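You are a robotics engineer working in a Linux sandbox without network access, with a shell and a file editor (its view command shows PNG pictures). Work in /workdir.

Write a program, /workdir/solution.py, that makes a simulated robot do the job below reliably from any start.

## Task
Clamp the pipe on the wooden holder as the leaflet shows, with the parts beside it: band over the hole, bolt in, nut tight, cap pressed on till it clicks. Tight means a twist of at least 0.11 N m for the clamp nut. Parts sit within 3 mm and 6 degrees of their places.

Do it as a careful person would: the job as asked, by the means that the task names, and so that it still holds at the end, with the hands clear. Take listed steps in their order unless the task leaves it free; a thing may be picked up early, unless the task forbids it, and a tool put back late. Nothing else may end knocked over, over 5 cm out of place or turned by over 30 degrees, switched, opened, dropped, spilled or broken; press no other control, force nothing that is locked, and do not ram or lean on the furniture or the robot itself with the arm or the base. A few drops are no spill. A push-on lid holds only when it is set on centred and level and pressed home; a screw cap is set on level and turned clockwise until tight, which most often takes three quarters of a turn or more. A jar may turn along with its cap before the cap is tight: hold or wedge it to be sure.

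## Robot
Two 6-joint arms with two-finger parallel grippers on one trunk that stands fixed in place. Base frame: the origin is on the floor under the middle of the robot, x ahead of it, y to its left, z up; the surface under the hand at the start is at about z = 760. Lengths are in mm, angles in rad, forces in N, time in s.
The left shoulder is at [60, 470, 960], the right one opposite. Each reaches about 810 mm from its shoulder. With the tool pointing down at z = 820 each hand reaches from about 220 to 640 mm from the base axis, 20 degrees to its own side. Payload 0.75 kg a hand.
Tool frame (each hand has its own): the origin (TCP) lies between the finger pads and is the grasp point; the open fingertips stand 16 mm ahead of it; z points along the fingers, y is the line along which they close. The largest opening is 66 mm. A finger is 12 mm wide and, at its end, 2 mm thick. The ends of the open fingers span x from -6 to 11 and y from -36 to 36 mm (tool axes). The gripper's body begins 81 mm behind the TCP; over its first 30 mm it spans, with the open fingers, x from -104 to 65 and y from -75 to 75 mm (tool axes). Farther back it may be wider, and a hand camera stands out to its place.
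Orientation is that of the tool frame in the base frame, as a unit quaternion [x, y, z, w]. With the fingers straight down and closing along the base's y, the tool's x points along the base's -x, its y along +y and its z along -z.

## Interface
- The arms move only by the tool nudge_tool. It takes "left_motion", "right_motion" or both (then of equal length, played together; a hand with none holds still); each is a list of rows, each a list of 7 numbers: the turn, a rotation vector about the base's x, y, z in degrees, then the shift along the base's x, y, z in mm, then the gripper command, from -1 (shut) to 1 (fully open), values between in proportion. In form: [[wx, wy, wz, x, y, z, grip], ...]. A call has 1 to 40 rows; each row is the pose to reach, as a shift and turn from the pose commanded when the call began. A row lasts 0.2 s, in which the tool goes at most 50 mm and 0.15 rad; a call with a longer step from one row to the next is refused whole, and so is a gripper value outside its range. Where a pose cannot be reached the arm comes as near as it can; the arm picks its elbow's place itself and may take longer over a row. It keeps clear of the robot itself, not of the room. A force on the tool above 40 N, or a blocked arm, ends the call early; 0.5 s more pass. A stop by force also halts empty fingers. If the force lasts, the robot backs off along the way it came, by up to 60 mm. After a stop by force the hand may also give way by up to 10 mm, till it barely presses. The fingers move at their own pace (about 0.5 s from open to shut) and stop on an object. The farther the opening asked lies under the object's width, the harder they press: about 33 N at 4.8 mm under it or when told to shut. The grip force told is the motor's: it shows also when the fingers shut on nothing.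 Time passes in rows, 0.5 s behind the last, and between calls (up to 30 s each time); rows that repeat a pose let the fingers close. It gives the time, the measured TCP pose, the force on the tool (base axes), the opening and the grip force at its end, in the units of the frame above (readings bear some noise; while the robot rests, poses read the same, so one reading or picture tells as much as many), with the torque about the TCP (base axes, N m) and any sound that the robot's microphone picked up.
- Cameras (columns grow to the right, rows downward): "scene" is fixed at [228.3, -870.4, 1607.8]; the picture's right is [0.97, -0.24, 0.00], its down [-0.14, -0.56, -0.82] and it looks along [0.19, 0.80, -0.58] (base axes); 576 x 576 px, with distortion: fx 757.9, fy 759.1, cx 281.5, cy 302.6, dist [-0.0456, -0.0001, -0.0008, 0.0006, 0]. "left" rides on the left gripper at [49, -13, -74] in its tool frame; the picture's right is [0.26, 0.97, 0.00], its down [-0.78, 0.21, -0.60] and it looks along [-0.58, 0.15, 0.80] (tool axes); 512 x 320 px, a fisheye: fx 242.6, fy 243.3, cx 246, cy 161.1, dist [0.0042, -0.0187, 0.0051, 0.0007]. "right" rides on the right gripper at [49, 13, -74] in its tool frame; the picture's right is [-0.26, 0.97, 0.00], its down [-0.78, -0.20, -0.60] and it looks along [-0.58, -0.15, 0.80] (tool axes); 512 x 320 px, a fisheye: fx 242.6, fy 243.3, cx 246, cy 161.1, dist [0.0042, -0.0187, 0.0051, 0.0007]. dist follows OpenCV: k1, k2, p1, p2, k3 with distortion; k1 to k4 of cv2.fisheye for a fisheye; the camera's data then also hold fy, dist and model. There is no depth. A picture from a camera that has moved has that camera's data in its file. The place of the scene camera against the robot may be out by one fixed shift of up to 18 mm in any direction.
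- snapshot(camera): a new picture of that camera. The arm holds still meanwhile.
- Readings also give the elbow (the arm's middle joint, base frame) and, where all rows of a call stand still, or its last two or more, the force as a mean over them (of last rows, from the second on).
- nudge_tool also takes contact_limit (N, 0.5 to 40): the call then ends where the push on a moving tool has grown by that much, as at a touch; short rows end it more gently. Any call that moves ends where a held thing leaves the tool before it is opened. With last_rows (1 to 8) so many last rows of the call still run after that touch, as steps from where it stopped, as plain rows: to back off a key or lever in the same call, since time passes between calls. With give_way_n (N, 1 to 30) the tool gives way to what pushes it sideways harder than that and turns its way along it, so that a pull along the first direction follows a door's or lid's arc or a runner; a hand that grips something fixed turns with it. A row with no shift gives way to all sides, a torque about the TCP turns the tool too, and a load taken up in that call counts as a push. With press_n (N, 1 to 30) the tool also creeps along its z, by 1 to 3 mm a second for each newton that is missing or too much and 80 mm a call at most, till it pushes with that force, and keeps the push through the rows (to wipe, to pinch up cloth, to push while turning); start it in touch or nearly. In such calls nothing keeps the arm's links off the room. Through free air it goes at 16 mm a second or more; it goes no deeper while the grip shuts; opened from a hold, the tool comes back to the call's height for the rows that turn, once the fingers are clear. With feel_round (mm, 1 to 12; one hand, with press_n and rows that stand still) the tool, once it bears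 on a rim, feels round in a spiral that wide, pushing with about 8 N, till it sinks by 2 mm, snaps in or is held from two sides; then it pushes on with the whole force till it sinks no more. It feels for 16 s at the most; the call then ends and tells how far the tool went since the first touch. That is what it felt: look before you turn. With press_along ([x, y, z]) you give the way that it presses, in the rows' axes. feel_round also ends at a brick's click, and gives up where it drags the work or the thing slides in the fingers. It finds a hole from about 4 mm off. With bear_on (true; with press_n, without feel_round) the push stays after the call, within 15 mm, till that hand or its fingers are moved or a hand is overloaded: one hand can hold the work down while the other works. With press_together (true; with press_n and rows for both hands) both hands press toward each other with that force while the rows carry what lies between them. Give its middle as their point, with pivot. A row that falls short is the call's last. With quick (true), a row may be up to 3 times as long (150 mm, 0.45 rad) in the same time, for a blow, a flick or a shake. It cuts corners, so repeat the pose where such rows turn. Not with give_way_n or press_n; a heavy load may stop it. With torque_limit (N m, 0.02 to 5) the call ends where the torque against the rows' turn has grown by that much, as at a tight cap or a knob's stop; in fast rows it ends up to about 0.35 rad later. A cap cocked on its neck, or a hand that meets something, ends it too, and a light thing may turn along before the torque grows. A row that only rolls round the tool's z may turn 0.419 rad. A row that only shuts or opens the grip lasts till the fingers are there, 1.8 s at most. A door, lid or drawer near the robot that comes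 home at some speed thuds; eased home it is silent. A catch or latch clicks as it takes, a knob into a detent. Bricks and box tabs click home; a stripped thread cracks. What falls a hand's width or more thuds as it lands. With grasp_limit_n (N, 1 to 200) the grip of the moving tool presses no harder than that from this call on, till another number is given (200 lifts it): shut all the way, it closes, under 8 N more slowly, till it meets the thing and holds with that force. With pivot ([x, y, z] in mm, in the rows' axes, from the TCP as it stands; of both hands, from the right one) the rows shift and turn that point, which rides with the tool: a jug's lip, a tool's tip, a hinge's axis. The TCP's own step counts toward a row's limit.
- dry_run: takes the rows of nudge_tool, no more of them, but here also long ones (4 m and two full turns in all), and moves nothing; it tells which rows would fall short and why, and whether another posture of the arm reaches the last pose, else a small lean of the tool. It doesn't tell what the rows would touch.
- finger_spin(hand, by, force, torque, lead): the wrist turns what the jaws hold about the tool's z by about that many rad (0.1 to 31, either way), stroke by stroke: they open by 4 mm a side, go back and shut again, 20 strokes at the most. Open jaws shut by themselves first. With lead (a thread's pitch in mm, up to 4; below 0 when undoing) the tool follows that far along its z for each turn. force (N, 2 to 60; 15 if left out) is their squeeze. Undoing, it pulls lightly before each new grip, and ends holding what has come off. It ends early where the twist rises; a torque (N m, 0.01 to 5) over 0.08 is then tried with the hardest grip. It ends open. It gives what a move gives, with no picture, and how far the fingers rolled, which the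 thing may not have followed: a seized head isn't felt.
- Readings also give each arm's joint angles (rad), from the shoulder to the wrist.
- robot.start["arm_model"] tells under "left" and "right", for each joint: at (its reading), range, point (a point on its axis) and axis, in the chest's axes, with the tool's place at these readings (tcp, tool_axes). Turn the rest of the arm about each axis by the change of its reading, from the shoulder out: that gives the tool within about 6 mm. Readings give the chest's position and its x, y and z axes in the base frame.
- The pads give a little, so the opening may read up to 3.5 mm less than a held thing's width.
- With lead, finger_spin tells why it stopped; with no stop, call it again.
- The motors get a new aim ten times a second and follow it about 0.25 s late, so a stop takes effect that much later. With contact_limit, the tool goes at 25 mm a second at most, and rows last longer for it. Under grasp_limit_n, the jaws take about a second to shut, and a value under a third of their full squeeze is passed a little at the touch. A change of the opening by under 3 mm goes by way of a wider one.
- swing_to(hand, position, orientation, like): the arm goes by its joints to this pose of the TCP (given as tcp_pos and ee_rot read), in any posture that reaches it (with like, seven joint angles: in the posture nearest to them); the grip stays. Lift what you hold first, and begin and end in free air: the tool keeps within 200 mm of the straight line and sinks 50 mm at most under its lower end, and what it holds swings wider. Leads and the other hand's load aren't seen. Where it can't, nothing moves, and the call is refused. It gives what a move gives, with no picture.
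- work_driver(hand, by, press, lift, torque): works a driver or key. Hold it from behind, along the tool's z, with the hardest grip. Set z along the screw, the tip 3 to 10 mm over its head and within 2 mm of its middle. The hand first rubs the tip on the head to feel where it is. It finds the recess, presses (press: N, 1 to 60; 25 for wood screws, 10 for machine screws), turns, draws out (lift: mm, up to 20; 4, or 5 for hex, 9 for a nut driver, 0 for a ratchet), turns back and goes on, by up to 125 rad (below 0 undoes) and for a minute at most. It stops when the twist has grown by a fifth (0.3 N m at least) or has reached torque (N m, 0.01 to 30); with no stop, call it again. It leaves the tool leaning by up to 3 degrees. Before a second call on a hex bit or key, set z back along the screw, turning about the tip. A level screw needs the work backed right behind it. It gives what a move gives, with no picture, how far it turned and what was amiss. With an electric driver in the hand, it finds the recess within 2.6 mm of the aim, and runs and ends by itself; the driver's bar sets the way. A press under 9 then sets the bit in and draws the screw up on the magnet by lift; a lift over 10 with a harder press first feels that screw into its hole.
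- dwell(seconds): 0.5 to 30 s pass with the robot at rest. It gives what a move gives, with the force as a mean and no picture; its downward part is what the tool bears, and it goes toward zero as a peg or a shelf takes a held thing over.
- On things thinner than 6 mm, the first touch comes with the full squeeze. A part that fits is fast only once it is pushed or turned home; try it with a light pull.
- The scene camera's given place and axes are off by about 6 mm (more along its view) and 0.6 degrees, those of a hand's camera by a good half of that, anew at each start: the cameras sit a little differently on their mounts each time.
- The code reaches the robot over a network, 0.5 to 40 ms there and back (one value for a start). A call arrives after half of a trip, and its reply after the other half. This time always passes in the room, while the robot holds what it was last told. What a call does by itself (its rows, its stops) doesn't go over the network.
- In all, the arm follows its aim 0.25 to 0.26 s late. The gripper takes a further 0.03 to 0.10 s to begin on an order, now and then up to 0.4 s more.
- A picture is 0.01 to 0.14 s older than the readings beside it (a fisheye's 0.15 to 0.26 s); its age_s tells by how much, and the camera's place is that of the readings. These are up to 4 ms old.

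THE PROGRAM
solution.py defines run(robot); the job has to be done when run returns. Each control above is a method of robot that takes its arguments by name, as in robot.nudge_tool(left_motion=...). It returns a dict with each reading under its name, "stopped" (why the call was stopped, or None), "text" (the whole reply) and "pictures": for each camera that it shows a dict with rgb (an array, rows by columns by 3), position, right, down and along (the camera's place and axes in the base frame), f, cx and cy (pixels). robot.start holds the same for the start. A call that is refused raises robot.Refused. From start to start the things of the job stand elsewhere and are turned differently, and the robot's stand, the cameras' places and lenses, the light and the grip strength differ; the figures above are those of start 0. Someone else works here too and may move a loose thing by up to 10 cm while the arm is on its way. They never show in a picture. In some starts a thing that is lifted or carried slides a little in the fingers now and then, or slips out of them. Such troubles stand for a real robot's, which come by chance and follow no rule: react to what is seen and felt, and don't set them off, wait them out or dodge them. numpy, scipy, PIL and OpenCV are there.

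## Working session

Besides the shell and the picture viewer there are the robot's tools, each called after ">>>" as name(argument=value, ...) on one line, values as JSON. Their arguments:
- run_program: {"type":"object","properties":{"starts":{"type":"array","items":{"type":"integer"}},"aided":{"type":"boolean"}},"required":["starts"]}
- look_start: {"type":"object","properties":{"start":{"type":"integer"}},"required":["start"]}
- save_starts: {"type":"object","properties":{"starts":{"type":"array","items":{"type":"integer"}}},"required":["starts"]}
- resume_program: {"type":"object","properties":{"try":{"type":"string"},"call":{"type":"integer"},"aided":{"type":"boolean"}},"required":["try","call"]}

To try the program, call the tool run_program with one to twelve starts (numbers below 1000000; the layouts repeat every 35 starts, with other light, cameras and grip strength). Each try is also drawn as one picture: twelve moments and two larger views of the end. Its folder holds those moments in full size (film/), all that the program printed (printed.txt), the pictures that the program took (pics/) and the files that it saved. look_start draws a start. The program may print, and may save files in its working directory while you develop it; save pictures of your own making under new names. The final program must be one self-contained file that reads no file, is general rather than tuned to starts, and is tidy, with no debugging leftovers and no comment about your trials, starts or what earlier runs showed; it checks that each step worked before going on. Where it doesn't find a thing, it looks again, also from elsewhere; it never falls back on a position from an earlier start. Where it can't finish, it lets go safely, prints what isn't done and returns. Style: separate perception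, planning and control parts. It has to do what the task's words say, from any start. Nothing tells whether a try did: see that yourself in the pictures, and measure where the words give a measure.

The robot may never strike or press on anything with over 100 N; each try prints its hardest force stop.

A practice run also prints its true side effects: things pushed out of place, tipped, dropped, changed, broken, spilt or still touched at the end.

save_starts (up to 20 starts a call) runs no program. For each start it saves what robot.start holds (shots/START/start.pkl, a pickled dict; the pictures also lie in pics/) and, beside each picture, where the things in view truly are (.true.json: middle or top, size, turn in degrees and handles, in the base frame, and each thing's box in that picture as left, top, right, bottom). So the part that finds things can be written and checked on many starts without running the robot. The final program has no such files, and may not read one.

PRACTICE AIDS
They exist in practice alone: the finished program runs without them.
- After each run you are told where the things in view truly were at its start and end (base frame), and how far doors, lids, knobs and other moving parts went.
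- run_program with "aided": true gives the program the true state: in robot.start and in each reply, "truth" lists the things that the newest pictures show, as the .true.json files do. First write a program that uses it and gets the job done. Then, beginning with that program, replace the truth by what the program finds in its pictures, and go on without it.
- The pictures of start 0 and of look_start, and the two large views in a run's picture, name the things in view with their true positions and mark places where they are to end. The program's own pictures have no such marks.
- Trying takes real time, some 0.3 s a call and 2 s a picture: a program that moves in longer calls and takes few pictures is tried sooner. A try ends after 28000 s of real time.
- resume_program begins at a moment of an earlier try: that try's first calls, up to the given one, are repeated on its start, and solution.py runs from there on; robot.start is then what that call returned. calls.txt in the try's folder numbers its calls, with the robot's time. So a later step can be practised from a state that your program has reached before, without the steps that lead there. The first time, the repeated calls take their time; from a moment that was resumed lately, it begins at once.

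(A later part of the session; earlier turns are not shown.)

```bash
cd /workdir && cat src/c_models.py src/d_kinematics.py src/e_belief.py src/f_eyes.py
```

```text
# ======================================================================================
# Perception: the shapes of the fingers and of the things of the job
# ======================================================================================

TIP_Z, TIP_X = 16.3, 3.5   # the fingertips' end and their middle, in the tool frame


def finger_edges(gap):
    """The outline of both fingers as the hand's camera sees it, in the tool frame."""
    strokes = []
    for s in (-1, 1):
        def at(x, out, z):
            return x, s * (gap / 2 + out), z
        strokes += [Stroke([at(7.2, 0, TIP_Z), at(-0.2, 0, TIP_Z)], s * -Z, DARK, 1.0),
                    Stroke([at(-1.16, 0, TIP_Z), at(-24.5, 6.3, -50)], s * -X, DARK, 2.5),
                    Stroke([at(8.16, 2.75, TIP_Z), at(15.65, 17.84, -20)], s * X, DARK, 2.0)]
    return strokes


def finger_pieces(gap):
    """The corners of the convex pieces of both fingers, in the tool frame."""
    blade = [(8.2, 0, TIP_Z), (8.2, 2.8, TIP_Z), (-1.2, 0, TIP_Z), (-1.2, 2.8, TIP_Z),
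             (-28, 7.2, -60), (20, 6, -40), (19.8, 26.2, -40), (-10, 30, -60)]
    knuckle = [(12 + 13 * np.cos(a), out, -52 + 13 * np.sin(a))
               for a in np.arange(8) * np.pi / 4 for out in (6, 36)]
    root = [(x, out, z) for x, z in ((-27, -58), (18, -58), (18, -80), (-27, -80))
            for out in (7, 45)]
    return [np.add(corners, (0, gap / 2, 0)) * (1, side, 1)
            for side in (-1, 1) for corners in (blade, knuckle, root)]


def hand_solids(gap):
    """A hand as it stands in the other camera's way."""
    body = [((-32, 66), (-34, 34), (-115, -66)), ((-32, 32), (-75, 75), (-115, -78)),
            ((-104, 38), (-38, 38), (-235, -81))]
    return [Hull(corners) for corners in finger_pieces(gap)] + [box(*b, weight=0) for b in body]


def mask_fingers(picture, mount, gap):
    """Marks the pixels that the fingers cover as unusable."""
    covered = np.zeros_like(picture.usable)
    for corners in finger_pieces(gap):
        points = np.vstack([(s * corners[:, None] + (1 - s) * corners).reshape(-1, 3)
                            for s in (0.25, 0.5)])
        pixels = picture.project(apply(inverse(mount), points))
        cv2.fillConvexPoly(covered, cv2.convexHull(np.round(pixels).astype(np.int32)), 1)
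    disc = cv2.getStructuringElement(cv2.MORPH_ELLIPSE, (7, 7))
    picture.usable[cv2.dilate(covered, disc) > 0] = 0


# The holder's frame lies on the table under the hole: y runs along the pipe toward its fixed
# end, x away from the robot. The band's frame is the same, but lies on the pipe's axis.
TABLE_Z = 760.0
PIPE_Z, PIPE_END, PIPE_R, BLOCK_Z = 50.0, -79.2, 13.35, 37.0
ALONG_Y = spin(X, -np.pi / 2)
ON_PIPE = pose((0, 0, PIPE_Z))


def circle(x, y, z, radius, n=8):
    a = np.linspace(0, 2 * np.pi, n + 1)
    return np.c_[x + radius * np.cos(a), y + radius * np.sin(a), z + 0 * a]


def mark_on_pipe(radius, n):
    points = circle(0, 0, 0, radius, n)
    points[:, 2] = PIPE_Z + np.sqrt(13.75 ** 2 - points[:, 0] ** 2)
    return points


HOLDER = [
    Cylinder(13.6, PIPE_END, 70, ON_PIPE @ ALONG_Y, PALE, rims=(True, False)),
    Cylinder(13.6, 88, 120, ON_PIPE @ ALONG_Y, PALE, rims=(False, False)),
    Cylinder(13.6, 70, 150, ON_PIPE @ ALONG_Y, weight=0),
    box((-59.9, -20.8), (-28.1, 28.1), (17.5, BLOCK_Z), kind=PALE, step=3),
    box((-62.1, 35.4), (-110.3, 150), (0, 17.5), step=7, weight=0.7),
    box((-28, 28), (70.2, 86.8), (17.5, 36.4), weight=0.7),
    box((-28, 28), (120.2, 136.8), (17.5, 36.4), weight=0.7),
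    Stroke(mark_on_pipe(6.65, 16), Z, PLAIN, 3),
    Stroke(mark_on_pipe(1.75, 8), Z, DARK, 2),
    *(Stroke(circle(x, y, 18.2, 3.4), Z, PALE, 3) for x in (-53.2, 26.9) for y in (-101.4, 142)),
]


LUG_TIP, LUG_HALF, LUG_TOP, SLOT_END = -47.3, 14.6, 7.0, -27.8
BAND_Z, DROOP = 49.3, -5.4   # how the loose band hangs: its height, and its lugs' fall in degrees


def forked_lug(z0, z1, weight):
    style = dict(kind=PALE, step=2.5, weight=weight)
    prong = [(LUG_TIP, -LUG_HALF), (SLOT_END, -LUG_HALF), (SLOT_END, -5.2), (-43.2, -5.2),
             (LUG_TIP, -7.0)]
    return [Prism(prong, z0, z1, skip=(1,), **style),
            Prism([(x, -y) for x, y in prong[::-1]], z0, z1, skip=(2,), **style),
            box((SLOT_END, -14.5), (-LUG_HALF, LUG_HALF), (z0, z1), skip=(1, 3), **style),
            box((SLOT_END, -27), (-5.2, 5.2), (z0, z1), skip=(0, 1, 2), **style)]


BAND = [Cylinder(15.4, -38, 38, ALONG_Y, PALE, 3), *forked_lug(4.9, LUG_TOP, 1.0),
        *forked_lug(-LUG_TOP, -4.9, 0.7)]


def hexagon(across):
    a = np.arange(6) * np.pi / 3
    return across / np.sqrt(3) * np.c_[np.cos(a), np.sin(a)]


# The small parts stand on the origins of their frames.
CAP_R, CAP_H, NUT_H, BOLT_H = 16.5, 27.0, 8.3, 30.0
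CAP = [Cylinder(CAP_R, 0, CAP_H - 2.3, None, PALE, 3), Stroke(circle(0, 0, 0, 13.5, 24), Z, DARK, 3)]
NUT = [Prism(hexagon(14.3), 0, NUT_H, None, PALE, 2), Stroke(circle(0, 0, NUT_H, 4.8, 16), Z, DARK)]
BOLT = [Cylinder(10, 2.5, 5, None, PALE, 2.5, sides=False),
        box((-4.8, 4.8), (-4.8, 4.8), (5, 10), weight=0),
        Cylinder(4.7, 10, BOLT_H - 1, None, PALE, 2, rims=(False, False)),
        Stroke(circle(0, 0, BOLT_H, 3.8, 16), Z, PALE, 1.5)]
SOCKET = [Cylinder(9.5, 0, 63, None, PLAIN, 4, 0.6, rims=(True, False)),
          Stroke(circle(0, 0, 64, 9.3, 20), Z, PALE, 2.5)]

PAGE = pose((-72, 0, 2)) @ spin(Y, 30 * DEG) @ pose(rot=np.array([-Y, Z, -X]).T)
LEAFLET = [Stroke(apply(PAGE, [(x, y, 0) for x, y in corners]), PAGE[:3, 2], kind, 12, weight)
           for corners, kind, weight in (
               ([(-151, 0), (151, 0), (151, 212), (-151, 212), (-151, 0)], PALE, 1.0),
               ([(-140, 88), (140, 88)], PLAIN, 0.5))]
LEAFLET.append(Hull([(x, y, z) for x, z in ((-70, 0), (76, 0), (35, 184)) for y in (-150, 150)]))

BOLT_X, BOLT_Z = SLOT_END - 6, BLOCK_Z + 1   # where the bolt stands when it is home in the slots
NUT_SEAT = PIPE_Z + LUG_TOP
THREAD_START = BOLT_Z + BOLT_H - 1.2         # the nut's height when it has just caught the thread
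CAP_DEPTH = 18.6                             # how far the cap goes over the pipe
MOUTHS = {'band': pose(38 * Y), 'cap': spin(X, -np.pi / 2)}   # each with its y out of the part


def on_pipe(name, depth, rise=0.0, nose=0.0):
    """A part with its mouth so far over the pipe's end, raised, and tipped down."""
    return pose((0, PIPE_END + depth, PIPE_Z + rise)) @ spin(X, -nose * DEG) @ inverse(MOUTHS[name])


def depth_on_pipe(name, place):
    return (place @ MOUTHS[name])[1, 3] - PIPE_END


SHAPES = {'holder': HOLDER, 'leaflet': LEAFLET, 'band': BAND, 'bolt': BOLT, 'nut': NUT, 'cap': CAP,
          'socket': SOCKET}
LOOSE = ('band', 'cap', 'socket', 'bolt', 'nut')

# The ways in which each part rests on the table, the usual one first, each with the number of
# directions that it takes to try them all.
RESTS = {
    'band': [(pose((0, 0, 15.3)) @ spin(Y, -11 * DEG), 12)],
    'bolt': [(np.eye(4), 1), (pose((-12, 0, 10.6)) @ spin(Y, 101.4 * DEG), 12)],
    'nut': [(np.eye(4), 1)],
    'cap': [(np.eye(4), 1), (pose((-CAP_H / 2, 0, CAP_R)) @ spin(Y, np.pi / 2), 12),
            (pose(CAP_H * Z) @ spin(Y, np.pi), 1)],
    'socket': [(np.eye(4), 1)],
}


def resting_poses(name, x, y, ways=slice(None)):
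    return [pose((x, y, TABLE_Z)) @ spin(Z, 2 * np.pi * k / count) @ rest
            for rest, count in RESTS[name][ways] for k in range(count)]


def sliding(at, shift, degrees):
    """The covariance of a thing that rests on a level surface, in its own axes."""
    return carried(pose(rot=at[:3, :3].T), spread((shift, shift, 0.2), np.array([0.25, 0.25, degrees])))

# ======================================================================================
# Geometry of the arms
# ======================================================================================

SIDES = ('left', 'right')
SHOULDERS = {'left': np.array([60.0, 470, 960]), 'right': np.array([60.0, -470, 960])}
UPPER_ARM, FOREARM, HAND = np.array([59.55, 0, 300]), 300.0, 199.7
STRAIGHTEST = 0.42   # the elbow is never told to go straighter
JOINT_LOW = np.array([-2.9, -1.7, 0.53, -2.2, 0.15, -2.95])
JOINT_HIGH = np.array([2.9, 1.195, 2.75, 2.2, 2.1, 2.95])
DOWN = np.diag([-1.0, 1.0, -1.0])


def other_side(side):
    return SIDES[1 - SIDES.index(side)]


def joints_of(side, reply):
    """The six joint angles of a reply, signed alike for both arms."""
    q = np.array(reply[side + '_joint angles'], float)[[0, 1, 3, 4, 5, 6]]
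    return q * (-1, 1, 1, -1, 1, -1) if side == 'left' else q


def chain(side, q):
    """The tool's pose, the joints' places, and each joint's motion as (shift, turn) columns."""
    at, rot, places, axes = SHOULDERS[side], np.eye(3), [], []
    for angle, axis, link in zip(q, (Z, Y, Y, Z, Y, Z),
                                 (0 * Z, UPPER_ARM, FOREARM * Z, 0 * Z, 0 * Z, HAND * Z)):
        places.append(at)
        axes.append(rot @ axis)
        rot = rot @ turn(axis * angle)
        at = at + rot @ link
    return pose(at, rot), np.array(places), np.hstack([np.cross(places, axes), axes]).T


def forward(side, q):
    return chain(side, q)[0]


def solve(side, tools):
    """Joint angles for one tool pose or a stack of them; beyond reach, the nearest."""
    tools = np.asarray(tools)
    rot = tools[..., :3, :3]
    x, y, z = np.moveaxis(tools[..., :3, 3] - HAND * rot[..., 2] - SHOULDERS[side], -1, 0)
    waist, out = np.arctan2(y, x), np.hypot(x, y)
    upper, skewed = np.linalg.norm(UPPER_ARM), np.arctan2(UPPER_ARM[0], UPPER_ARM[2])
    bend = np.arccos(np.clip((out ** 2 + z ** 2 - upper ** 2 - FOREARM ** 2)
                             / (2 * upper * FOREARM), -1, np.cos(STRAIGHTEST - skewed)))
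    lean = np.arctan2(out, z) - np.arctan2(FOREARM * np.sin(bend), upper + FOREARM * np.cos(bend))
    c, s, cw, sw = np.cos(lean + bend), np.sin(lean + bend), np.cos(waist), np.sin(waist)
    forearm = np.array([[cw * c, sw * c, -s], [-sw, cw, 0 * c], [cw * s, sw * s, c]])
    m = np.moveaxis(forearm, (0, 1), (-2, -1)) @ rot
    return np.stack([waist, lean - skewed, bend + skewed, np.arctan2(m[..., 1, 2], m[..., 0, 2]),
                     np.arccos(np.clip(m[..., 2, 2], -1, 1)),
                     np.arctan2(m[..., 2, 1], -m[..., 2, 0])], -1)


def joint_room(q):
    """How far the nearest joint is from the end of its useful range; below 0 out of reach."""
    return np.minimum(q - JOINT_LOW, JOINT_HIGH - q).min(-1)

# ======================================================================================
# Perception: one Kalman filter for the arms' hidden errors and the places of the things
# ======================================================================================

JOINT_OFFSETS = np.diag([20, 22, 25, 45, 30, 60.0]) ** 2 * 1e-6
WOBBLE = spread(0.9, 0.3)   # what joint offsets leave unexplained; it changes with the posture
MOUNT_ERROR = spread(2.8, 0.35)
FIT_ERROR = spread(0.15, 0.15)


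class Belief:
    """A tree of frames: each tool hangs on its arm, and cameras and things on any frame."""

    def __init__(self):
        self.slots, self.parents, self.values, self.joints = {}, {}, {}, {}
        self.cov, self.known = np.zeros((0, 0)), set()
        self.mounted = set()   # the parts that are on the holder, in place or not

    def add_arm(self, side, q, mount):
        self.joints[side] = q
        self.put(side + ' arm', None, np.zeros(6), JOINT_OFFSETS)
        self.put(side, side + ' arm', np.eye(4), WOBBLE)
        self.put(side + ' camera', side, mount, MOUNT_ERROR)

    def put(self, name, parent, value, cov):
        """Sets a frame anew, forgetting all that was known of it."""
        if name not in self.slots:
            self.slots[name] = slice(len(self.cov), len(self.cov) + 6)
            self.cov = np.pad(self.cov, (0, 6))
        slot = self.slots[name]
        self.known.add(name)
        self.parents[name], self.values[name] = parent, value
        self.cov[slot], self.cov[:, slot] = 0, 0
        self.cov[slot, slot] = cov

    def loosen(self, name, cov):
        self.cov[self.slots[name], self.slots[name]] += cov

    def drop(self, name):
        """Nothing is known of this thing's place any more."""
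        self.known.discard(name)

    def reframe(self, name, change):
        """Moves a thing's own frame within the thing."""
        rate, slot = np.eye(len(self.cov)), self.slots[name]
        rate[slot, slot] = adjoint(inverse(change))
        self.cov = rate @ self.cov @ rate.T
        self.values[name] = self.values[name] @ change

    def moved(self, side, q):
        way = np.linalg.norm(q - self.joints[side])
        self.joints[side] = q
        kept, slot = np.exp(-way / 1.2 - min(way, 0.02)), self.slots[side]
        self.values[side] = twist_pose(kept * twist_of(self.values[side]))
        self.cov[slot] *= kept
        self.cov[:, slot] *= kept
        self.loosen(side, (1 - kept ** 2) * WOBBLE)

    def _trace(self, name):
        """A frame's pose in the base frame, and how it moves with the filter's state."""
        if name is None:
            return np.eye(4), np.zeros((6, len(self.cov)))
        at, rate = self._trace(self.parents[name])
        if name.endswith(' arm'):
            side = name.split()[0]
            at, _, rate[:, self.slots[name]] = chain(side, self.joints[side] + self.values[name])
        else:
            at = at @ self.values[name]
            rate[:, self.slots[name]] = adjoint(at)
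        return at, rate

    def _relation(self, frame, name):
        (a, rate_a), (b, rate_b) = self._trace(frame), self._trace(name)
        return inverse(a) @ b, adjoint(inverse(b)) @ (rate_b - rate_a)

    def at(self, name, frame=None):
        return self._relation(frame, name)[0]

    def doubt(self, name, frame=None):
        """The covariance of a thing's pose against a frame, in the thing's own axes."""
        rate = self._relation(frame, name)[1]
        return rate @ self.cov @ rate.T

    def hang(self, name, parent):
        """From now on the thing moves with this parent."""
        at, rate = self._relation(parent, name)
        change = np.eye(len(self.cov))
        change[self.slots[name]] = rate
        self.cov = change @ self.cov @ change.T
        self.parents[name], self.values[name] = parent, at

    def learn(self, frame, name, at, info, pull=np.zeros(6)):
        """Takes in that the thing was found at this pose in the frame, with this information."""
        before, step = dict(self.values), np.zeros(len(self.cov))
        for _ in range(3):
            expected, rate = self._relation(frame, name)
            shared = self.cov @ rate.T
            gain = shared @ np.linalg.inv(np.eye(6) + info @ (rate @ shared + FIT_ERROR))
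            step = gain @ (pull + info @ (twist_of(inverse(expected) @ at) + rate @ step))
            for key, slot in self.slots.items():
                self.values[key] = before[key] + step[slot] if key.endswith(' arm') \
                    else before[key] @ twist_pose(step[slot])
        self.cov -= gain @ info @ shared.T
        self.cov = (self.cov + self.cov.T) / 2

    def joints_for(self, side, tools):
        """The joint readings at which the tool truly stands at these poses."""
        return solve(side, np.asarray(tools) @ inverse(self.values[side])) \
            - self.values[side + ' arm']

    def tool_at(self, side, q):
        return forward(side, q + self.values[side + ' arm']) @ self.values[side]

# ======================================================================================
# Perception: looking at things with the hands' cameras
# ======================================================================================


class Eyes:
    """Takes pictures and brings what they show into the belief."""

    def __init__(self, robot, belief, arms):
        self.robot, self.belief, self.arms = robot, belief, arms
        self.necks = 0.0   # the votes of all pictures on the turn of the standing bolt's neck

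    def picture(self, side, data=None):
        """A picture of a hand's camera; open fingers in it show how the camera is mounted."""
        data = data or self.robot.snapshot(camera=side)['pictures'][side]
        picture, camera, gap = Picture(data), side + ' camera', self.arms[side].gap
        picture.side, picture.camera = side, camera
        if gap > 20 and not self.arms[side].holding:
            fit = locate(picture, finger_edges(gap), self.belief.at(side, camera),
                         self.belief.doubt(side, camera) + spread(0.3, 0.1), tries=600, keep=1)
            if fit.support > 0.5:
                self.belief.learn(camera, side, fit.at, 0.3 * fit.info, 0.3 * fit.pull)
        picture.forget_maps()
        mask_fingers(picture, self.belief.at(camera, side), gap)
        picture.joints = self.belief.joints[side]
        return picture

    def in_the_way(self, picture, name):
        """(pose, solids) of all that may hide a thing, in the camera's frame."""
        belief, hand = self.belief, other_side(picture.side)
        return [(belief.at(other, picture.camera), solids) for other, solids in
                [*SHAPES.items(), (hand, hand_solids(self.arms[hand].gap))]
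                if other != name and other in belief.known]

    def fit(self, picture, name, slack=0.0):
        at = self.belief.at(name, picture.camera)
        doubt = 1.5 * self.belief.doubt(name, picture.camera) + FIT_ERROR + slack
        return locate(picture, SHAPES[name], at, doubt, seen_from(at, self.in_the_way(picture, name)),
                      tries=1000, keep=2)

    def see(self, picture, name, least=0.25, slack=0.0):
        """Looks for a thing where it is believed to be; tells how surely it was there, or 0."""
        fit = self.fit(picture, name, slack)
        if fit.support < least or fit.count < 20:
            return 0.0
        self.belief.loosen(name, slack)
        self.belief.learn(picture.camera, name, fit.at, fit.info, fit.pull)
        if name == 'bolt' and self.belief.parents[name] == 'holder':
            self.read_neck(picture)
        return fit.support

    def see_held(self, pictures, name):
        """Sees how a part sits in the fingers, in which it may have slid or swung."""
        self.belief.loosen(name, spread(0.3, 1.0))
        return any([self.see(picture, name) for picture in pictures]) \
            or any(self.see(picture, name, 0.33, spread(2.5, 8)) for picture in pictures)

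    def read_neck(self, picture):
        at = self.belief.at('bolt', 'holder')
        if at[2, 2] > 0.9:
            self.necks += neck_scores(picture, self.belief.at('holder', picture.camera) @ pose(at[:3, 3]))
            self.belief.reframe('bolt', spin(Z, wrap(NECK_TURNS[self.necks.argmax()] - yaw_of(at), np.pi / 2)))

    def discover(self, picture, name, guesses, cov, least):
        """The pose of a large thing near one of many guesses, or None; all in the base frame."""
        camera = self.belief.at(picture.camera)
        guesses = [at for at in inverse(camera) @ guesses
                   if picture.shows(picture.project(apply(at, BULK[name][:, :3]))).mean() > 0.2]
        fits = best_fits(picture, SHAPES[name], guesses, cov, self.in_the_way(picture, name), 3)
        return camera @ fits[0].at if fits and fits[0].support > least and fits[0].count > 45 else None

    def stand(self, picture, name, at, cov):
        """Takes in a thing that was newly found standing at a pose."""
        self.belief.put(name, None, at, cov)
        self.see(picture, name)

    def find_holder(self, picture):
        guesses = [pose((x, y, TABLE_Z)) for x in range(420, 601, 60) for y in range(-60, 321, 60)]
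        at = self.discover(picture, 'holder', guesses, spread((22, 22, 6), (2, 2, 5)), 0.36)
        if at is not None:
            self.stand(picture, 'holder', upright(at), spread((100, 100, 0.3), (0.01, 0.01, 10)))

    def find_leaflet(self, picture):
        guesses = [self.belief.at('holder') @ pose((x, y, 0)) @ spin(Z, yaw * DEG)
                   for x in (130, 180) for y in range(-80, 161, 60) for yaw in (-16, 0, 16)]
        at = self.discover(picture, 'leaflet', guesses, spread((16, 20, 3), (1, 1, 5)), 0.38)
        if at is not None:
            self.stand(picture, 'leaflet', upright(at), spread((15, 15, 0.3), (0.1, 0.1, 3)))

    def on_table(self, name, at, shift, degrees):
        """A part rests on the table at about this pose."""
        self.belief.put(name, 'holder', self.belief.at(None, 'holder') @ at, sliding(at, shift, degrees))
        if name == 'bolt':
            self.necks = 0.0

    def find_flats(self, picture):
        """Finds how the nut is turned, whatever was thought of that before."""
        at = self.belief.at('nut', picture.camera)
        cov = 1.5 * self.belief.doubt('nut', picture.camera)
        cov[5], cov[:, 5] = 0, 0
        guesses = [at @ spin(Z, angle * DEG) for angle in (-30, -15, 0, 15)]
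        fit = best_fits(picture, NUT, guesses, cov + spread(0.3, (0, 0, 6)),
                        self.in_the_way(picture, 'nut'), 4)[0]
        self.belief.reframe('nut', spin(Z, yaw_of(inverse(at) @ fit.at)))
        self.belief.loosen('nut', spread(0, (0, 0, 4)))

    # ---- parts on the holder, which can move in few ways only ----

    def band_on_pipe(self, y, roll):
        """The band hangs on the pipe, along which it slides and round which it rolls."""
        self.belief.put('band', 'holder', hanging(y, roll), spread((0.15, 1, 0.15), (0.2, 2, 0.3)))

    def bolt_in_slot(self, x):
        """The bolt stands on the block, with its neck in the band's slot."""
        self.belief.put('bolt', 'band', pose((x, 0, BOLT_Z - BAND_Z)), spread((0.6, 0.3, 0.3), 0.7))

    def nut_on_bolt(self, height, yaw):
        """The nut is on the bolt's thread, at this height and turn."""
        self.belief.put('nut', 'bolt', pose((height - BOLT_Z) * Z) @ spin(Z, yaw),
                        spread((0.3, 0.3, 0.7), (0.5, 0.5, 4)))

    def best_place(self, pictures, name, places, shifts, costs=0.0):
        """Of some places on the holder, each moved by each shift, the one that suits the pictures."""
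        scores = -np.asarray(costs)
        for picture in pictures:
            holder, others = self.belief.at('holder', picture.camera), self.in_the_way(picture, name)
            scores = scores + [scan(picture, SHAPES[name], at, shifts @ holder[:3, :3].T, seen_from(at, others))
                               for at in holder @ np.array(places)]
        place, shift = np.unravel_index(scores.argmax(), scores.shape)
        return pose(shifts[shift]) @ places[place]

    def confirm(self, pictures, name):
        return max(self.see(picture, name, 0.2) for picture in pictures)

    def find_band_on_pipe(self, pictures):
        y = np.clip(self.belief.at('band', 'holder')[1, 3], -90, 10)
        for _ in range(2):
            shifts = np.arange(-45, min(46, 34 - y))
            at = self.best_place(pictures, 'band', [hanging(y, roll) for roll in np.arange(-35, 23, 2.5)],
                                 np.outer(shifts, Y), 0.008 * np.abs(shifts))
            y, before = at[1, 3], y
            if abs(y - before) < 12:
                break
        self.band_on_pipe(y, roll_of(at))
        return self.confirm(pictures, 'band')

    def find_bolt_in_slot(self, pictures):
        y = self.belief.at('band', 'holder')[1, 3]
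        places = [pose((x, y, BOLT_Z)) for x in np.arange(BOLT_X + 0.5, -48, -0.5)]
        self.bolt_in_slot(self.best_place(pictures, 'bolt', places, np.outer((-0.5, 0, 0.5), Y))[0, 3])
        return self.confirm(pictures, 'bolt')

    def find_nut_on_bolt(self, pictures, heights=np.linspace(NUT_SEAT, THREAD_START, 6)):
        x, y, _ = self.belief.at('bolt', 'holder')[:3, 3]
        places = [pose((x, y, z)) @ spin(Z, yaw * DEG) for z in heights for yaw in range(0, 60, 10)]
        shifts = np.arange(-6, BOLT_X + 1 - x, 0.5)
        at = self.best_place(pictures, 'nut', places, np.outer(shifts, X), 0.04 * np.abs(shifts))
        self.bolt_in_slot(at[0, 3])
        self.nut_on_bolt(at[2, 3], yaw_of(at))
        return self.confirm(pictures, 'nut')

    def find_cap_on_pipe(self, pictures):
        at = self.best_place(pictures, 'cap', [on_pipe('cap', 12)], np.outer(np.arange(-8, 9, 0.5), Y))
        self.belief.put('cap', 'holder', at, spread((0.4, 0.4, 0.7), 1))
        return self.confirm(pictures, 'cap')

    def find_mounted(self, pictures, name):
        """Finds a part on the holder; tells how surely it is there."""
        return {'band': self.find_band_on_pipe, 'bolt': self.find_bolt_in_slot,
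                'nut': self.find_nut_on_bolt, 'cap': self.find_cap_on_pipe}[name](pictures)


def hanging(y, roll):
    return pose((0, y, BAND_Z)) @ spin(Y, roll * DEG)


def upright(at):
    return pose((*at[:2, 3], TABLE_Z), turn(Z * yaw_of(at)))


def roll_of(band):
    """By how many degrees the band's lugs are raised."""
    return np.arctan2(band[0, 2], band[2, 2]) / DEG


NECK_TURNS = np.arange(-45, 45, 2.0) * DEG


def neck_scores(picture, at):
    """How well each turn of the square neck suits the outline seen on the bolt's head."""
    eye = inverse(at)[:3, 3]
    step = 1.2 * np.linalg.norm(eye) / picture.focal[0]
    shifts = np.array([(x, y, 5) for x in np.linspace(-0.6, 0.6, 5) for y in np.linspace(-0.6, 0.6, 5)])
    scores = []
    for angle in NECK_TURNS:
        faces = circle(0, 0, 0, 1, 4)[:4] @ turn(Z * angle).T
        faces = faces[faces @ unit(eye) > -0.1]
        normals = np.repeat(faces, 9, 0)
        along = np.tile(np.linspace(-4.3, 4.3, 9), len(faces))[:, None]
        points = shifts[:, None] + 4.8 * normals + along * np.cross(Z, normals)
        outer, inner = (picture.sample(picture.features, picture.project(apply(at, points + s * normals)))
                        for s in (step, -step))
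        change = np.maximum(0.3 * np.linalg.norm(outer - inner, axis=-1) + (outer - inner)[..., 1], 0)
        scores.append(((change / (change + 0.08)).mean(1) - 0.1 * (shifts[:, :2] ** 2).sum(1)).max())
    return np.array(scores)
```

```bash
cd /workdir && cat src/g_search.py src/h_plan.py src/i_grasp.py
```

```text
# ======================================================================================
# Perception: searching the table
# ======================================================================================

PALE_TOPS = {'band': (13, 26), 'cap': (16, 26), 'socket': (9.5, 64), 'bolt': (10, 5),
             'nut': (7.7, 8)}   # the radius and height of what stands out from the wood


class Survey:
    """Pictures of the table, laid onto one grid in which pale things stand out from the wood."""

    CELL = 2.0

    def __init__(self, belief, middle, reach):
        self.belief, self.pictures = belief, []
        self.corner = np.subtract(middle[:2], reach)
        count = np.int32(np.multiply(reach, (2, 2)) / self.CELL)
        self.cells = self.corner + self.CELL * np.moveaxis(np.indices(count), 0, -1)

    def add(self, *pictures):
        """Adds pictures, and places all of them by what is now known of the arms."""
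        self.pictures += pictures
        for picture in self.pictures:
            picture.at = self.belief.tool_at(picture.side, picture.joints) \
                @ self.belief.at(picture.camera, picture.side)

    def open_places(self):
        """Points of the table where a loose part may lie."""
        points = self.cells[6::12, 6::12].reshape(-1, 2)
        points = np.c_[points, np.full(len(points), TABLE_Z + 10)]
        x, y, _ = apply(self.belief.at(None, 'holder'), points).T
        taken = (x > -62) & (x < 60) & (y > -110) & (y < 150)
        if 'leaflet' in self.belief.known:
            x, y, _ = apply(self.belief.at(None, 'leaflet'), points).T
            taken |= (x > -85) & (y > -150)
        return points[~taken]

    def views_of(self, points):
        return sum((self.shown(picture, points, 340)[0] for picture in self.pictures), np.zeros(len(points)))

    @staticmethod
    def shown(picture, points, within=400):
        """Which of these points the picture shows near and steep enough, and at which pixels."""
        local = apply(inverse(picture.at), points)
        pixels, far = picture.project(local), np.linalg.norm(local, axis=-1)
        steep = picture.at[2, 3] - points[..., 2] > 0.5 * far
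        return picture.shows(pixels) & (far < within) & steep, pixels

    def layer(self, picture, height):
        """The picture's greyness on the grid at a height, and where it is shown."""
        points = np.dstack([self.cells, np.full(self.cells.shape[:2], TABLE_Z + height)])
        shown, pixels = self.shown(picture, points)
        return picture.sample(picture.grey, pixels), shown

    def standing_out(self, name):
        """How much each cell looks like the part's middle, over all pictures."""
        radius, height = np.divide(PALE_TOPS[name], (self.CELL, 1))
        size = 2 * int(0.8 * radius) + 1
        disc = cv2.getStructuringElement(cv2.MORPH_ELLIPSE, (size, size))
        ring = np.round(circle(0, 0, 0, 1.25 * radius + 2)[:8, :2]).astype(int)
        total, views = 0.0, 0.7
        for picture in self.pictures:
            grey, shown = self.layer(picture, height)
            shown = cv2.erode(np.uint8(shown), disc)
            soft = cv2.blur(grey, (3, 3))
            around = np.sort([np.roll(soft, step, (0, 1)) for step in ring], 0)
            inside = np.minimum(cv2.filter2D(grey, -1, disc / disc.sum()), 0.09)
            gain = inside - around[3 if name == 'band' else 5]
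            gain = cv2.dilate(np.maximum(gain, 0), np.ones((3, 3), np.uint8))
            total, views = total + shown * gain / (gain + 0.06), views + shown
        return cv2.GaussianBlur(total / views, (0, 0), 1.0)

    def candidates(self, name, shunned, count):
        """The likeliest places of a part, away from other things and from shunned places."""
        belief, score = self.belief, self.standing_out(name)
        taken = [np.c_[apply(belief.at(other), bulk[:, :3])[:, :2], bulk[:, 3]]
                 for other, bulk in BULK.items() if other != name and other in belief.known]
        places = []
        for x, y, radius in np.vstack(taken + [(*p, 8) for p in shunned]):
            self._blank(score, (x, y), radius)
        while len(places) < count and score.max() > max(0.15, 0.55 * places[0][0] if places else 0):
            cell = np.unravel_index(score.argmax(), score.shape)
            places.append((score[cell], self.cells[cell]))
            self._blank(score, self.cells[cell], 2.2 * PALE_TOPS[name][0])
        return places

    def _blank(self, score, place, radius):
        row, col = np.round((place - self.corner) / self.CELL)
        cv2.circle(score, (int(col), int(row)), int(radius / self.CELL), 0, -1)

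    def find(self, name, shunned=(), ways=slice(None), count=3):
        """(worth, pose) of the place and pose that suit the pictures best."""
        belief, best = self.belief, (0.0, None)
        things = [(belief.at(other), SHAPES[other]) for other in SHAPES
                  if other != name and other in belief.known]
        for score, place in self.candidates(name, shunned, count):
            top = np.r_[place, TABLE_Z + PALE_TOPS[name][1]]
            rim = np.vstack([top, circle(*top, 35 if name == 'band' else 16)])
            pictures = sorted((p for p in self.pictures if self.shown(p, top)[0]),
                              key=lambda p: np.linalg.norm(p.at[:3, 3] - top)
                              / self.shown(p, rim)[0].mean() ** 2)[:3]
            if not pictures:
                continue
            first, fits = pictures[0], []
            back = inverse(first.at)
            for way in range(len(RESTS[name]))[ways]:
                guesses = resting_poses(name, *place, slice(way, way + 1))
                cov = sliding(guesses[0], 14 if name == 'band' else 3.5, 13)
                fits += best_fits(first, SHAPES[name], back @ guesses, cov,
                                  [(back @ at, solids) for at, solids in things])[:len(guesses)]
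            for fit in fits:
                at = first.at @ fit.at
                others = [(inverse(at) @ there, solids) for there, solids in things]
                seen = [fit] + [locate(p, SHAPES[name], inverse(p.at) @ at, sliding(at, 2.5, 5), others,
                                       tries=500, keep=1) for p in pictures[1:]]
                support = (sum(f.support * f.count for f in seen) + 0.2 * 30) \
                    / (sum(f.count for f in seen) + 30)
                best = max(best, (support + 0.4 * score, at), key=lambda b: b[0])
        return best

    def bare(self, points):
        """How far places are from anything that is not seen to be bare wood."""
        wood, views = 0.0, 0.01
        for picture in self.pictures:
            grey, shown = self.layer(picture, 0)
            if shown.any():
                wood = wood + shown * (grey < np.percentile(grey[shown], 30) + 0.1)
                views = views + shown
        clear = cv2.medianBlur(np.uint8(wood / views > 0.45), 7)
        room = cv2.distanceTransform(np.pad(clear, 1), cv2.DIST_L2, 3)[1:-1, 1:-1] * self.CELL
        cells = np.clip(np.round((points - self.corner) / self.CELL), 0, np.subtract(room.shape, 1))
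        return room[tuple(cells.astype(int).T)]

# ======================================================================================
# Planning: what is in the way, routes, and places to look from
# ======================================================================================

def balls(radius, *spans):
    """Balls (x, y, z, radius) on a grid; each span is a value or (first, last, count)."""
    grid = np.meshgrid(*(np.linspace(*s) if np.ndim(s) else s for s in spans))
    return np.c_[np.reshape(grid, (3, -1)).T, np.full(grid[0].size, radius)]


BULK = {
    'holder': np.vstack([balls(14, 0, (-66, 150, 16), PIPE_Z),
                         balls(9, (-52, -29, 3), (-20, 20, 4), BLOCK_Z - 9),
                         balls(9, (-54, 27, 6), (-102, 142, 16), 9),
                         balls(11, (-20, 20, 3), (78, 128, 2), 28)]),
    'leaflet': np.vstack([balls(22, x, (-134, 134, 10), z) for x, z in (
        (-52, 8), (-37, 33), (-23, 58), (-8, 83), (6, 108), (21, 134), (38, 168), (-10, 8), (25, 8),
        (58, 8), (50, 60), (45, 115))]),
    'band': np.vstack([balls(16, 0, (-26, 26, 5), 0), balls(8, (-41, -20, 3), (-8, 8, 3), 0)]),
    'bolt': np.vstack([balls(10, 0, 0, 1), balls(5.5, 0, 0, (12, 25, 3))]),
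    'nut': balls(8.3, 0, 0, 1.5),
    'cap': balls(17.5, 0, 0, (4, 12, 2)),
    'socket': balls(10.5, 0, 0, (5, 56, 6)),
}
HAND_BULK = np.vstack([balls(32, 0, (-30, 30, 2), -10), balls(58, (-60, 25, 3), 0, -105),
                       balls(52, 0, (-40, 40, 2), -85), balls(58, 0, 0, -160)])


def hand_boxes(side, gap):
    """The hand as boxes in the tool frame: their middles and half sizes."""
    g, c = gap / 2, -13 if side == 'left' else 13
    spans = [((-32, 32), (-75, 75), (-115, -78)), ((-104, -30), (-32, 32), (-140, -81)),
             ((30, 66), (c - 19, c + 19), (-115, -66)), ((-38, 38), (-38, 38), (-235, -110))]
    for x, (inner, outer), z in (
            ((-4, 10), (0, 6), (7, TIP_Z)), ((-7.5, 12), (0, 11), (-3, 7)), ((-14, 16), (0, 18), (-20, -3)),
            ((-21, 21), (2, 26), (-38, -20)), ((-26, 21), (4, 16), (-54, -38)),
            ((-11, 25), (16, 37), (-54, -38)), ((-28, 26), (5, 44), (-80, -54))):
        spans += [(x, (g + inner, g + outer), z), (x, (-g - outer, -g - inner), z)]
    spans = np.array(spans, float)
    return spans.mean(2), (spans[..., 1] - spans[..., 0]) / 2


def easy_bearing(side, target):
    """The direction, in degrees, in which an arm looks at a point with least strain."""
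    return 0.7 * np.arctan2(*(target - SHOULDERS[side])[1::-1]) / DEG


class Planner:
    """Answers where an arm can go, from the belief."""

    def __init__(self, belief, arms):
        self.belief, self.arms = belief, arms
        self.booked = {side: [] for side in SIDES}   # postures that an arm is about to take

    def obstacles(self, side, ignore=()):
        belief, other = self.belief, other_side(side)
        found = [np.c_[apply(belief.at(name), bulk[:, :3]), bulk[:, 3]]
                 for name, bulk in BULK.items()
                 if name in belief.known and name not in ignore and belief.parents[name] != side]
        for q in [] if 'arm' in ignore else [belief.joints[other], *self.booked[other]]:
            tool, places, _ = chain(other, q)
            limbs = np.vstack([along_line(a, b, 50)[0] for a, b in zip(places[1:3], places[2:4])])
            found += [np.c_[apply(tool, HAND_BULK[:, :3]), HAND_BULK[:, 3]],
                      np.c_[limbs, np.full(len(limbs), 65)]]
        return np.vstack(found)

    def height(self, side, tools, gap):
        """How far the hand is over the table; the fingertips are allowed close to it."""
        middles, halves = hand_boxes(side, gap)
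        up = tools[..., 2, :3]
        heights = tools[..., 2, 3:] + up @ middles.T - np.abs(up) @ halves.T - TABLE_Z
        return np.where(middles[:, 2] < -20, heights, 3.5 * heights + 9).min(-1)

    def room(self, side, tools, gap=None, ignore=()):
        """The least distance of the hand from the table and all things, for each pose."""
        tools, gap = np.reshape(tools, (-1, 4, 4)), self.arms[side].gap if gap is None else gap
        middles, halves = hand_boxes(side, gap)
        least = self.height(side, tools, gap)
        things = self.obstacles(side, ignore)
        for i, tool in enumerate(tools):
            local = (things[:, :3] - tool[:3, 3]) @ tool[:3, :3]
            near = np.abs(local + (20, 0, 105)).max(1) < 190 + things[:, 3]
            if near.any():
                outside = np.maximum(np.abs(local[near, None] - middles) - halves, 0)
                least[i] = min(least[i], (np.sqrt((outside ** 2).sum(2)).min(1) - things[near, 3]).min())
        return least

    def load_room(self, side, tools):
        """The same for what the hand holds."""
        name = self.arms[side].holding
        if not name:
            return np.full(len(tools), np.inf)
        bulk, things = BULK[name], self.obstacles(side)
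        local = apply(self.belief.at(name, side), bulk[:, :3])
        least = []
        for tool in tools:
            points = apply(tool, local)
            apart = np.linalg.norm(points[:, None] - things[:, :3], axis=2) - things[:, 3]
            least.append((np.minimum(apart.min(1), points[:, 2] - TABLE_Z) - bulk[:, 3]).min())
        return np.array(least)

    def _sweep(self, side, a, b):
        way = np.linalg.norm(forward(side, a)[:3, 3] - forward(side, b)[:3, 3])
        n = int(max(way / 28, np.abs(b - a).sum() / 0.14, np.linalg.norm(b[:3] - a[:3]) / 0.06)) + 1
        return list(np.linspace(a, b, n + 1)[1:])

    def route(self, side, goal, margin=22.0):
        """Joint readings that lead to a pose, over the things where the direct way is tight."""
        belief, start = self.belief, self.belief.joints[side]
        end = belief.joints_for(side, goal)
        ends = [belief.at(side), goal]
        best = (-np.inf, None)
        for height, back in ((None, 0), (0, 0), (880, 0), (930, 0), (930, 60), (990, 60), (990, 140)):
            stops = [start, end]
            if height is not None:
                over = [pose((-back, 0, max(35, height - t[2, 3]))) @ t for t in ends]
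                stops[1:1] = np.clip(belief.joints_for(side, over), JOINT_LOW, JOINT_HIGH)
            path = sum((self._sweep(side, a, b) for a, b in zip(stops, stops[1:])), [])
            tools = np.array(ends + [belief.tool_at(side, q) for q in path])
            room = np.minimum(self.room(side, tools), self.load_room(side, tools))
            wanted = np.min([np.full(len(tools), margin)] + [
                room[i] - 2 + 0.2 * np.linalg.norm(tools[:, :3, 3] - tools[i, :3, 3], axis=1)
                for i in (0, 1)], 0)
            tips = (tools @ (0, 0, TIP_Z, 1))[:, :3]
            floor = np.min([np.full(len(tools), TABLE_Z + 85)] + [
                tips[i, 2] - 12 + 0.6 * np.linalg.norm(tips[:, :2] - tips[i, :2], axis=1) for i in (0, 1)], 0)
            spare = min((room - wanted).min(), 0.3 * (tips[:, 2] - floor).min())
            if spare >= 0:
                return path
            best = max(best, (spare, path), key=lambda option: option[0])
        return best[1]

    def view(self, side, target, distance, bearing, dip, stiffness=1.0, over=30.0):
        """A pose from which the camera sees a point, as near the wanted way as can be."""
        belief, rng = self.belief, np.random.default_rng(1)
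        off = rng.standard_normal((500, 4)) * rng.uniform(0.1, 1, (500, 1)) * (45, 20, 18, 0.6)
        off[:, 3] = np.abs(off[:, 3])
        dips = np.clip(dip + off[:, 1], 10, 88)
        rot = Rotation.from_euler('ZYX', np.c_[bearing + off[:, 0], dips, off[:, 2]], True).as_matrix()
        cameras = np.tile(np.eye(4), (len(off), 1, 1))
        cameras[:, :3, :3] = rot @ np.array([Y, Z, X]).T
        cameras[:, :3, 3] = target - rot[..., 0] * distance * (1 + off[:, 3:])
        tools = cameras @ belief.at(side, side + ' camera')
        cost = ((off / (40 / stiffness, 20 / stiffness, 25, 0.25)) ** 2).sum(1)
        q = belief.joints_for(side, tools)
        cost[(joint_room(q) < 0.02) | (np.abs(q[:, 3]) > 1.7) | (tools[:, 2, 3] < TABLE_Z + over)] = np.inf
        other = other_side(side)
        in_way = hand_solids(self.arms[other].gap)
        for i in np.argsort(cost)[:np.isfinite(cost).sum()]:
            spot, eye = apply(belief.at(None, other), [target, cameras[i, :3, 3]])
            if self.room(side, tools[i])[0] > 25 \
                    and not any(solid.hides(spot[None], eye, 0)[0] for solid in in_way):
                return tools[i]
        return None

# ======================================================================================
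# Planning: how each part is held, and which arm does the work
# ======================================================================================

DETOUR = 3.0       # what setting a part down on the way is held to cost
BOLT_GRIP = 24.5   # the fingertips end this far up the bolt, so that they pass over the upper lug
BOLT_PAD = np.array([2.5, 0, TIP_Z])


class Grasp:
    """The tool's pose in a part's frame, given by the point of the pads that meets a spot."""

    def __init__(self, spot, rot, pad, width, cost, works=True):
        self.at, self.cost, self.works = pose(spot - rot @ pad, rot), cost, works
        self.width, self.opening = width, width + 14


def band_grasps():
    for end, lean, roll, flip in itertools.product((-1, 1), (0, 12, 24, 34), (-11, -3, 6), (-1, 1)):
        rot = turn(-Y * roll * DEG) @ turn(-X * end * lean * DEG) @ turn(Z * flip * np.pi / 2) @ DOWN
        yield Grasp(Y * end * 23, rot, (1.5, 0, 10.5), 31.5,
                    ((lean - 20) / 25) ** 2 + ((roll + 8) / 16) ** 2 + 0.5 * (flip != end))
    for lean in (20, 32, 42):
        yield Grasp(X * -23, turn(-Y * lean * DEG) @ DOWN, (2, 0, 11), 29.2, 6, works=False)


def bolt_grasps():
    for yaw, lean in itertools.product((0, 22, 45, 68), (0, 7, 14, 21)):
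        rot = turn(Z * yaw * DEG) @ turn(-Y * lean * DEG) @ DOWN
        yield Grasp(Z * BOLT_GRIP, rot, BOLT_PAD, 8.7, (lean / 9) ** 2 + 0.3 * (yaw > 0))
    for lean in (50, 60):
        yield Grasp(Z * 18, turn(-Y * lean * DEG) @ DOWN, (2.5, 0, TIP_Z - 3), 8.7, 5, works=False)


def nut_grasps():
    for lean in (0, 4, 8, 12, 22, 32):
        yield Grasp(Z * 5, turn(-Y * lean * DEG) @ DOWN, (0.3 + lean / 12, 0, TIP_Z - 3.2), 14.0,
                    (lean / 5) ** 2 if lean < 20 else 4, works=lean < 20)
    for askew, lean in itertools.product((-20, 20), (0, 12)):
        yield Grasp(Z * 5, turn(Z * askew * DEG) @ turn(-Y * lean * DEG) @ DOWN,
                    (1.5 + lean / 12, 0, TIP_Z - 3.2), 15.0, 5, works=False)


def cap_grasps():
    for lean in (-140, -105, -90, -70, -50, -40, -30, -22, 0, 22, 30, 38, 50, 70, 90, 105):
        yield Grasp(Z * (17 if abs(lean) < 60 else 15), turn(Y * lean * DEG) @ DOWN, (1.5, 0, 8), 33.0,
                    min(((abs(lean) - 25) / 20) ** 2, 2.5), works=abs(lean) < 120)


def turns(count):
    return np.array([spin(Z, 2 * np.pi * k / count) for k in range(count)])


GRASPS = {'band': list(band_grasps()), 'bolt': list(bolt_grasps()), 'nut': list(nut_grasps()),
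          'cap': list(cap_grasps())}
ALIKE = {'band': turns(1), 'bolt': turns(4), 'nut': turns(6), 'cap': turns(24)}
ALIKE_AT_WORK = dict(ALIKE, nut=turns(24))
NOSE = 13   # by how many degrees a mouth is tipped down to be hooked over the pipe's end
WORK = {   # where each part goes on the holder, from the start of its way to its place
    'band': [on_pipe('band', -12, 2, NOSE), pose((0, -60, PIPE_Z)), ON_PIPE],
    'bolt': [pose(p) for p in ((-64, -40, 45), (-45, -40, 41), (-40, 28, 42), (BOLT_X, 0, BOLT_Z))],
    'nut': [pose((BOLT_X, 0, z)) for z in (BOLT_Z + BOLT_H + 8, NUT_SEAT)],
    'cap': [on_pipe('cap', -12, 2, NOSE), on_pipe('cap', CAP_DEPTH)],
}


class Chooser:
    """Chooses arms, grasps, and places on the table where a part can be taken anew."""

    def __init__(self, belief, planner):
        self.belief, self.planner = belief, planner
        self.bare = None   # tells how far places are from anything but bare table

    def strain(self, side, tools):
        """How awkward poses are for an arm: stretched, twisted, or out of reach."""
        q = solve(side, tools)
        cost = (np.maximum(0, 1.0 - q[..., 2]) / 0.3) ** 2 + (q[..., 3] / 1.2) ** 2 \
            + ((q[..., 5] - 0.5 * q[..., 0]) / 2.2) ** 2 + (np.maximum(0, 0.5 - q[..., 4]) / 0.2) ** 2
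        beyond = np.maximum(0, -joint_room(q))
        return np.where(beyond > 0.08, np.inf, cost + 150 * beyond)

    def best_turn(self, side, name, grasp, places, alike, ignore):
        """The (cost, turn) of the part that suits the arm best at all of these places."""
        tools = np.asarray(places)[None] @ alike[:, None] @ grasp.at
        costs = self.strain(side, tools).max(1)
        costs[self.planner.height(side, tools, grasp.opening).min(1) < 1.5] = np.inf
        best = (np.inf, None)
        for i in np.argsort(costs):
            if costs[i] >= best[0]:
                break
            room = self.planner.room(side, tools[i], grasp.opening, (name, 'arm', *ignore)).min()
            if room > -2.5:
                crowding = (max(0, 14 - room) / 7) ** 2 + 3 * max(0, 2 - room)
                best = min(best, (costs[i] + crowding, alike[i]), key=lambda b: b[0])
        return best

    def at_work(self, side, name, grasp):
        if not grasp.works:
            return np.inf, None
        ignore = ('band', 'bolt', 'holder') if name in ('bolt', 'nut') else ()
        return self.best_turn(side, name, grasp, self.belief.at('holder') @ WORK[name],
                              ALIKE_AT_WORK[name], ignore)

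    def at_rest(self, side, name, grasp, at):
        return self.best_turn(side, name, grasp, [at, pose(30 * Z) @ at], ALIKE[name], ())

    def free_spots(self, name):
        """Places on bare table with room all round, and what their crowding costs."""
        holder = self.belief.at('holder')[:3, 3]
        spots = holder + [(x, y, 0) for x in range(-180, 121, 30) for y in range(-360, 151, 30)]
        things = self.planner.obstacles('left', (name, 'arm'))
        things = things[things[:, 2] < TABLE_Z + 70]
        size = np.linalg.norm(BULK[name][:, :2], axis=1).max() + 8
        room = (np.linalg.norm(spots[:, None, :2] - things[:, :2], axis=2) - things[:, 3]).min(1) - size
        free = (room > 20) & (self.bare(spots[:, :2]) > size)
        return spots[free, :2], (np.maximum(0, 60 - room[free]) / 25) ** 2

    def rough_costs(self, side, name, grasp, spots):
        """The strain of a hold for each resting pose on each spot, whatever may be near."""
        tools = np.array(resting_poses(name, 0, 0))[:, None] @ ALIKE[name] @ grasp.at
        costs = np.full((len(tools), len(spots)), np.inf)
        for way, alike in np.argwhere(self.planner.height(side, tools, grasp.opening) > 1.5):
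            placed = np.tile(tools[way, alike], (len(spots), 1, 1))
            placed[:, :2, 3] += spots
            costs[way] = np.minimum(costs[way], self.strain(side, placed))
        return costs.T.ravel()

    def as_held(self, side, name, width):
        at = self.belief.at(side, name)
        return Grasp(at[:3, 3], at[:3, :3], np.zeros(3), width, 0)

    def turn_at_work(self, side, name, grasp):
        """How a held part is best turned at its place; None if it sits badly in the fingers."""
        held = self.as_held(side, name, grasp.width)
        if name == 'bolt' and not -2.2 < apply(held.at, BOLT_PAD)[2] - BOLT_GRIP < 3:
            return None
        turn_of_part = self.at_work(side, name, held)[1]
        off = twist_of(inverse(grasp.at) @ held.at)
        if turn_of_part is None and np.linalg.norm(off[:3]) < 5 and np.linalg.norm(off[3:]) < 10 * DEG:
            return self.at_work(side, name, grasp)[1]
        return turn_of_part

    def turn_as_mounted(self, name):
        """How a part that is on the holder already is turned against its place."""
        rot = WORK[name][-1][:3, :3].T @ self.belief.at(name, 'holder')[:3, :3]
        return max(ALIKE_AT_WORK[name], key=lambda alike: np.sum(alike[:3, :3] * rot))

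    def free_place(self, side, name, width):
        """A pose on bare table at which a hand can set down the part that it holds, or None."""
        grasp, (spots, crowding) = self.as_held(side, name, width), self.free_spots(name)
        poses = [at for spot in spots for at in resting_poses(name, *spot)]
        if not poses:
            return None
        unusual = [4 * (way > 0) for way, (_, count) in enumerate(RESTS[name]) for _ in range(count)]
        costs = self.rough_costs(side, name, grasp, spots) + np.add.outer(crowding, unusual).ravel()
        for i in np.argsort(costs)[:40]:
            cost, alike = self.at_rest(side, name, grasp, poses[i])
            if np.isfinite(cost):
                return poses[i] @ alike
        return None

    def plan(self, name, direct=False):
        """(side, grasp, turn, stop); stop is a pose to set the part down at first, or None."""
        holds = [(side, name, grasp) for side in SIDES for grasp in GRASPS[name]]
        takes = [self.at_rest(*hold, self.belief.at(name)) for hold in holds]
        own = np.array([hold[2].cost for hold in holds])
        first = np.array([cost for cost, _ in takes]) + 0.3 * own
        last = np.array([self.at_work(*hold)[0] for hold in holds]) + 0.7 * own
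        best, stop = (first + last).argmin(), None
        total = first[best] + last[best]
        if not direct and not total < first.min() + last.min() + DETOUR:
            total, best, stop = self.detour(holds, first, last, own)
        if np.isfinite(total):
            return holds[best][0], holds[best][2], takes[best][1], stop

    def detour(self, holds, first, last, own):
        """The cheapest chain of holds with up to two stops; its links are checked as needed."""
        name = holds[0][1]
        spots, crowding = self.free_spots(name)
        poses = [at for spot in spots for at in resting_poses(name, *spot)]
        if not poses:
            return (first + last).min(), (first + last).argmin(), None
        costs = np.array([self.rough_costs(*hold, spots) for hold in holds])
        extra, checked = DETOUR + np.repeat(crowding, len(poses) // len(spots)), {}
        for _ in range(200):
            to_go, chains = last, [[] for _ in holds]
            for _ in range(2):
                taking = costs + (to_go + 0.3 * own)[:, None]
                taker = taking.argmin(0)
                laying = 0.6 * costs + taking.min(0) + extra
                chains = [[(hold, at), (taker[at], at)] + chains[taker[at]]
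                          if laying[hold, at] < to_go[hold] else chains[hold]
                          for hold, at in enumerate(laying.argmin(1))]
                to_go = np.minimum(to_go, laying.min(1))
            best = (first + to_go).argmin()
            unchecked = [link for link in chains[best] if link not in checked]
            if not unchecked:
                links = chains[best][:1]
                return first[best] + to_go[best], best, next((poses[k[1]] @ checked[k] for k in links), None)
            for hold, at in unchecked:
                costs[hold, at], checked[hold, at] = self.at_rest(*holds[hold], poses[at])
        return (first + last).min(), (first + last).argmin(), None
```

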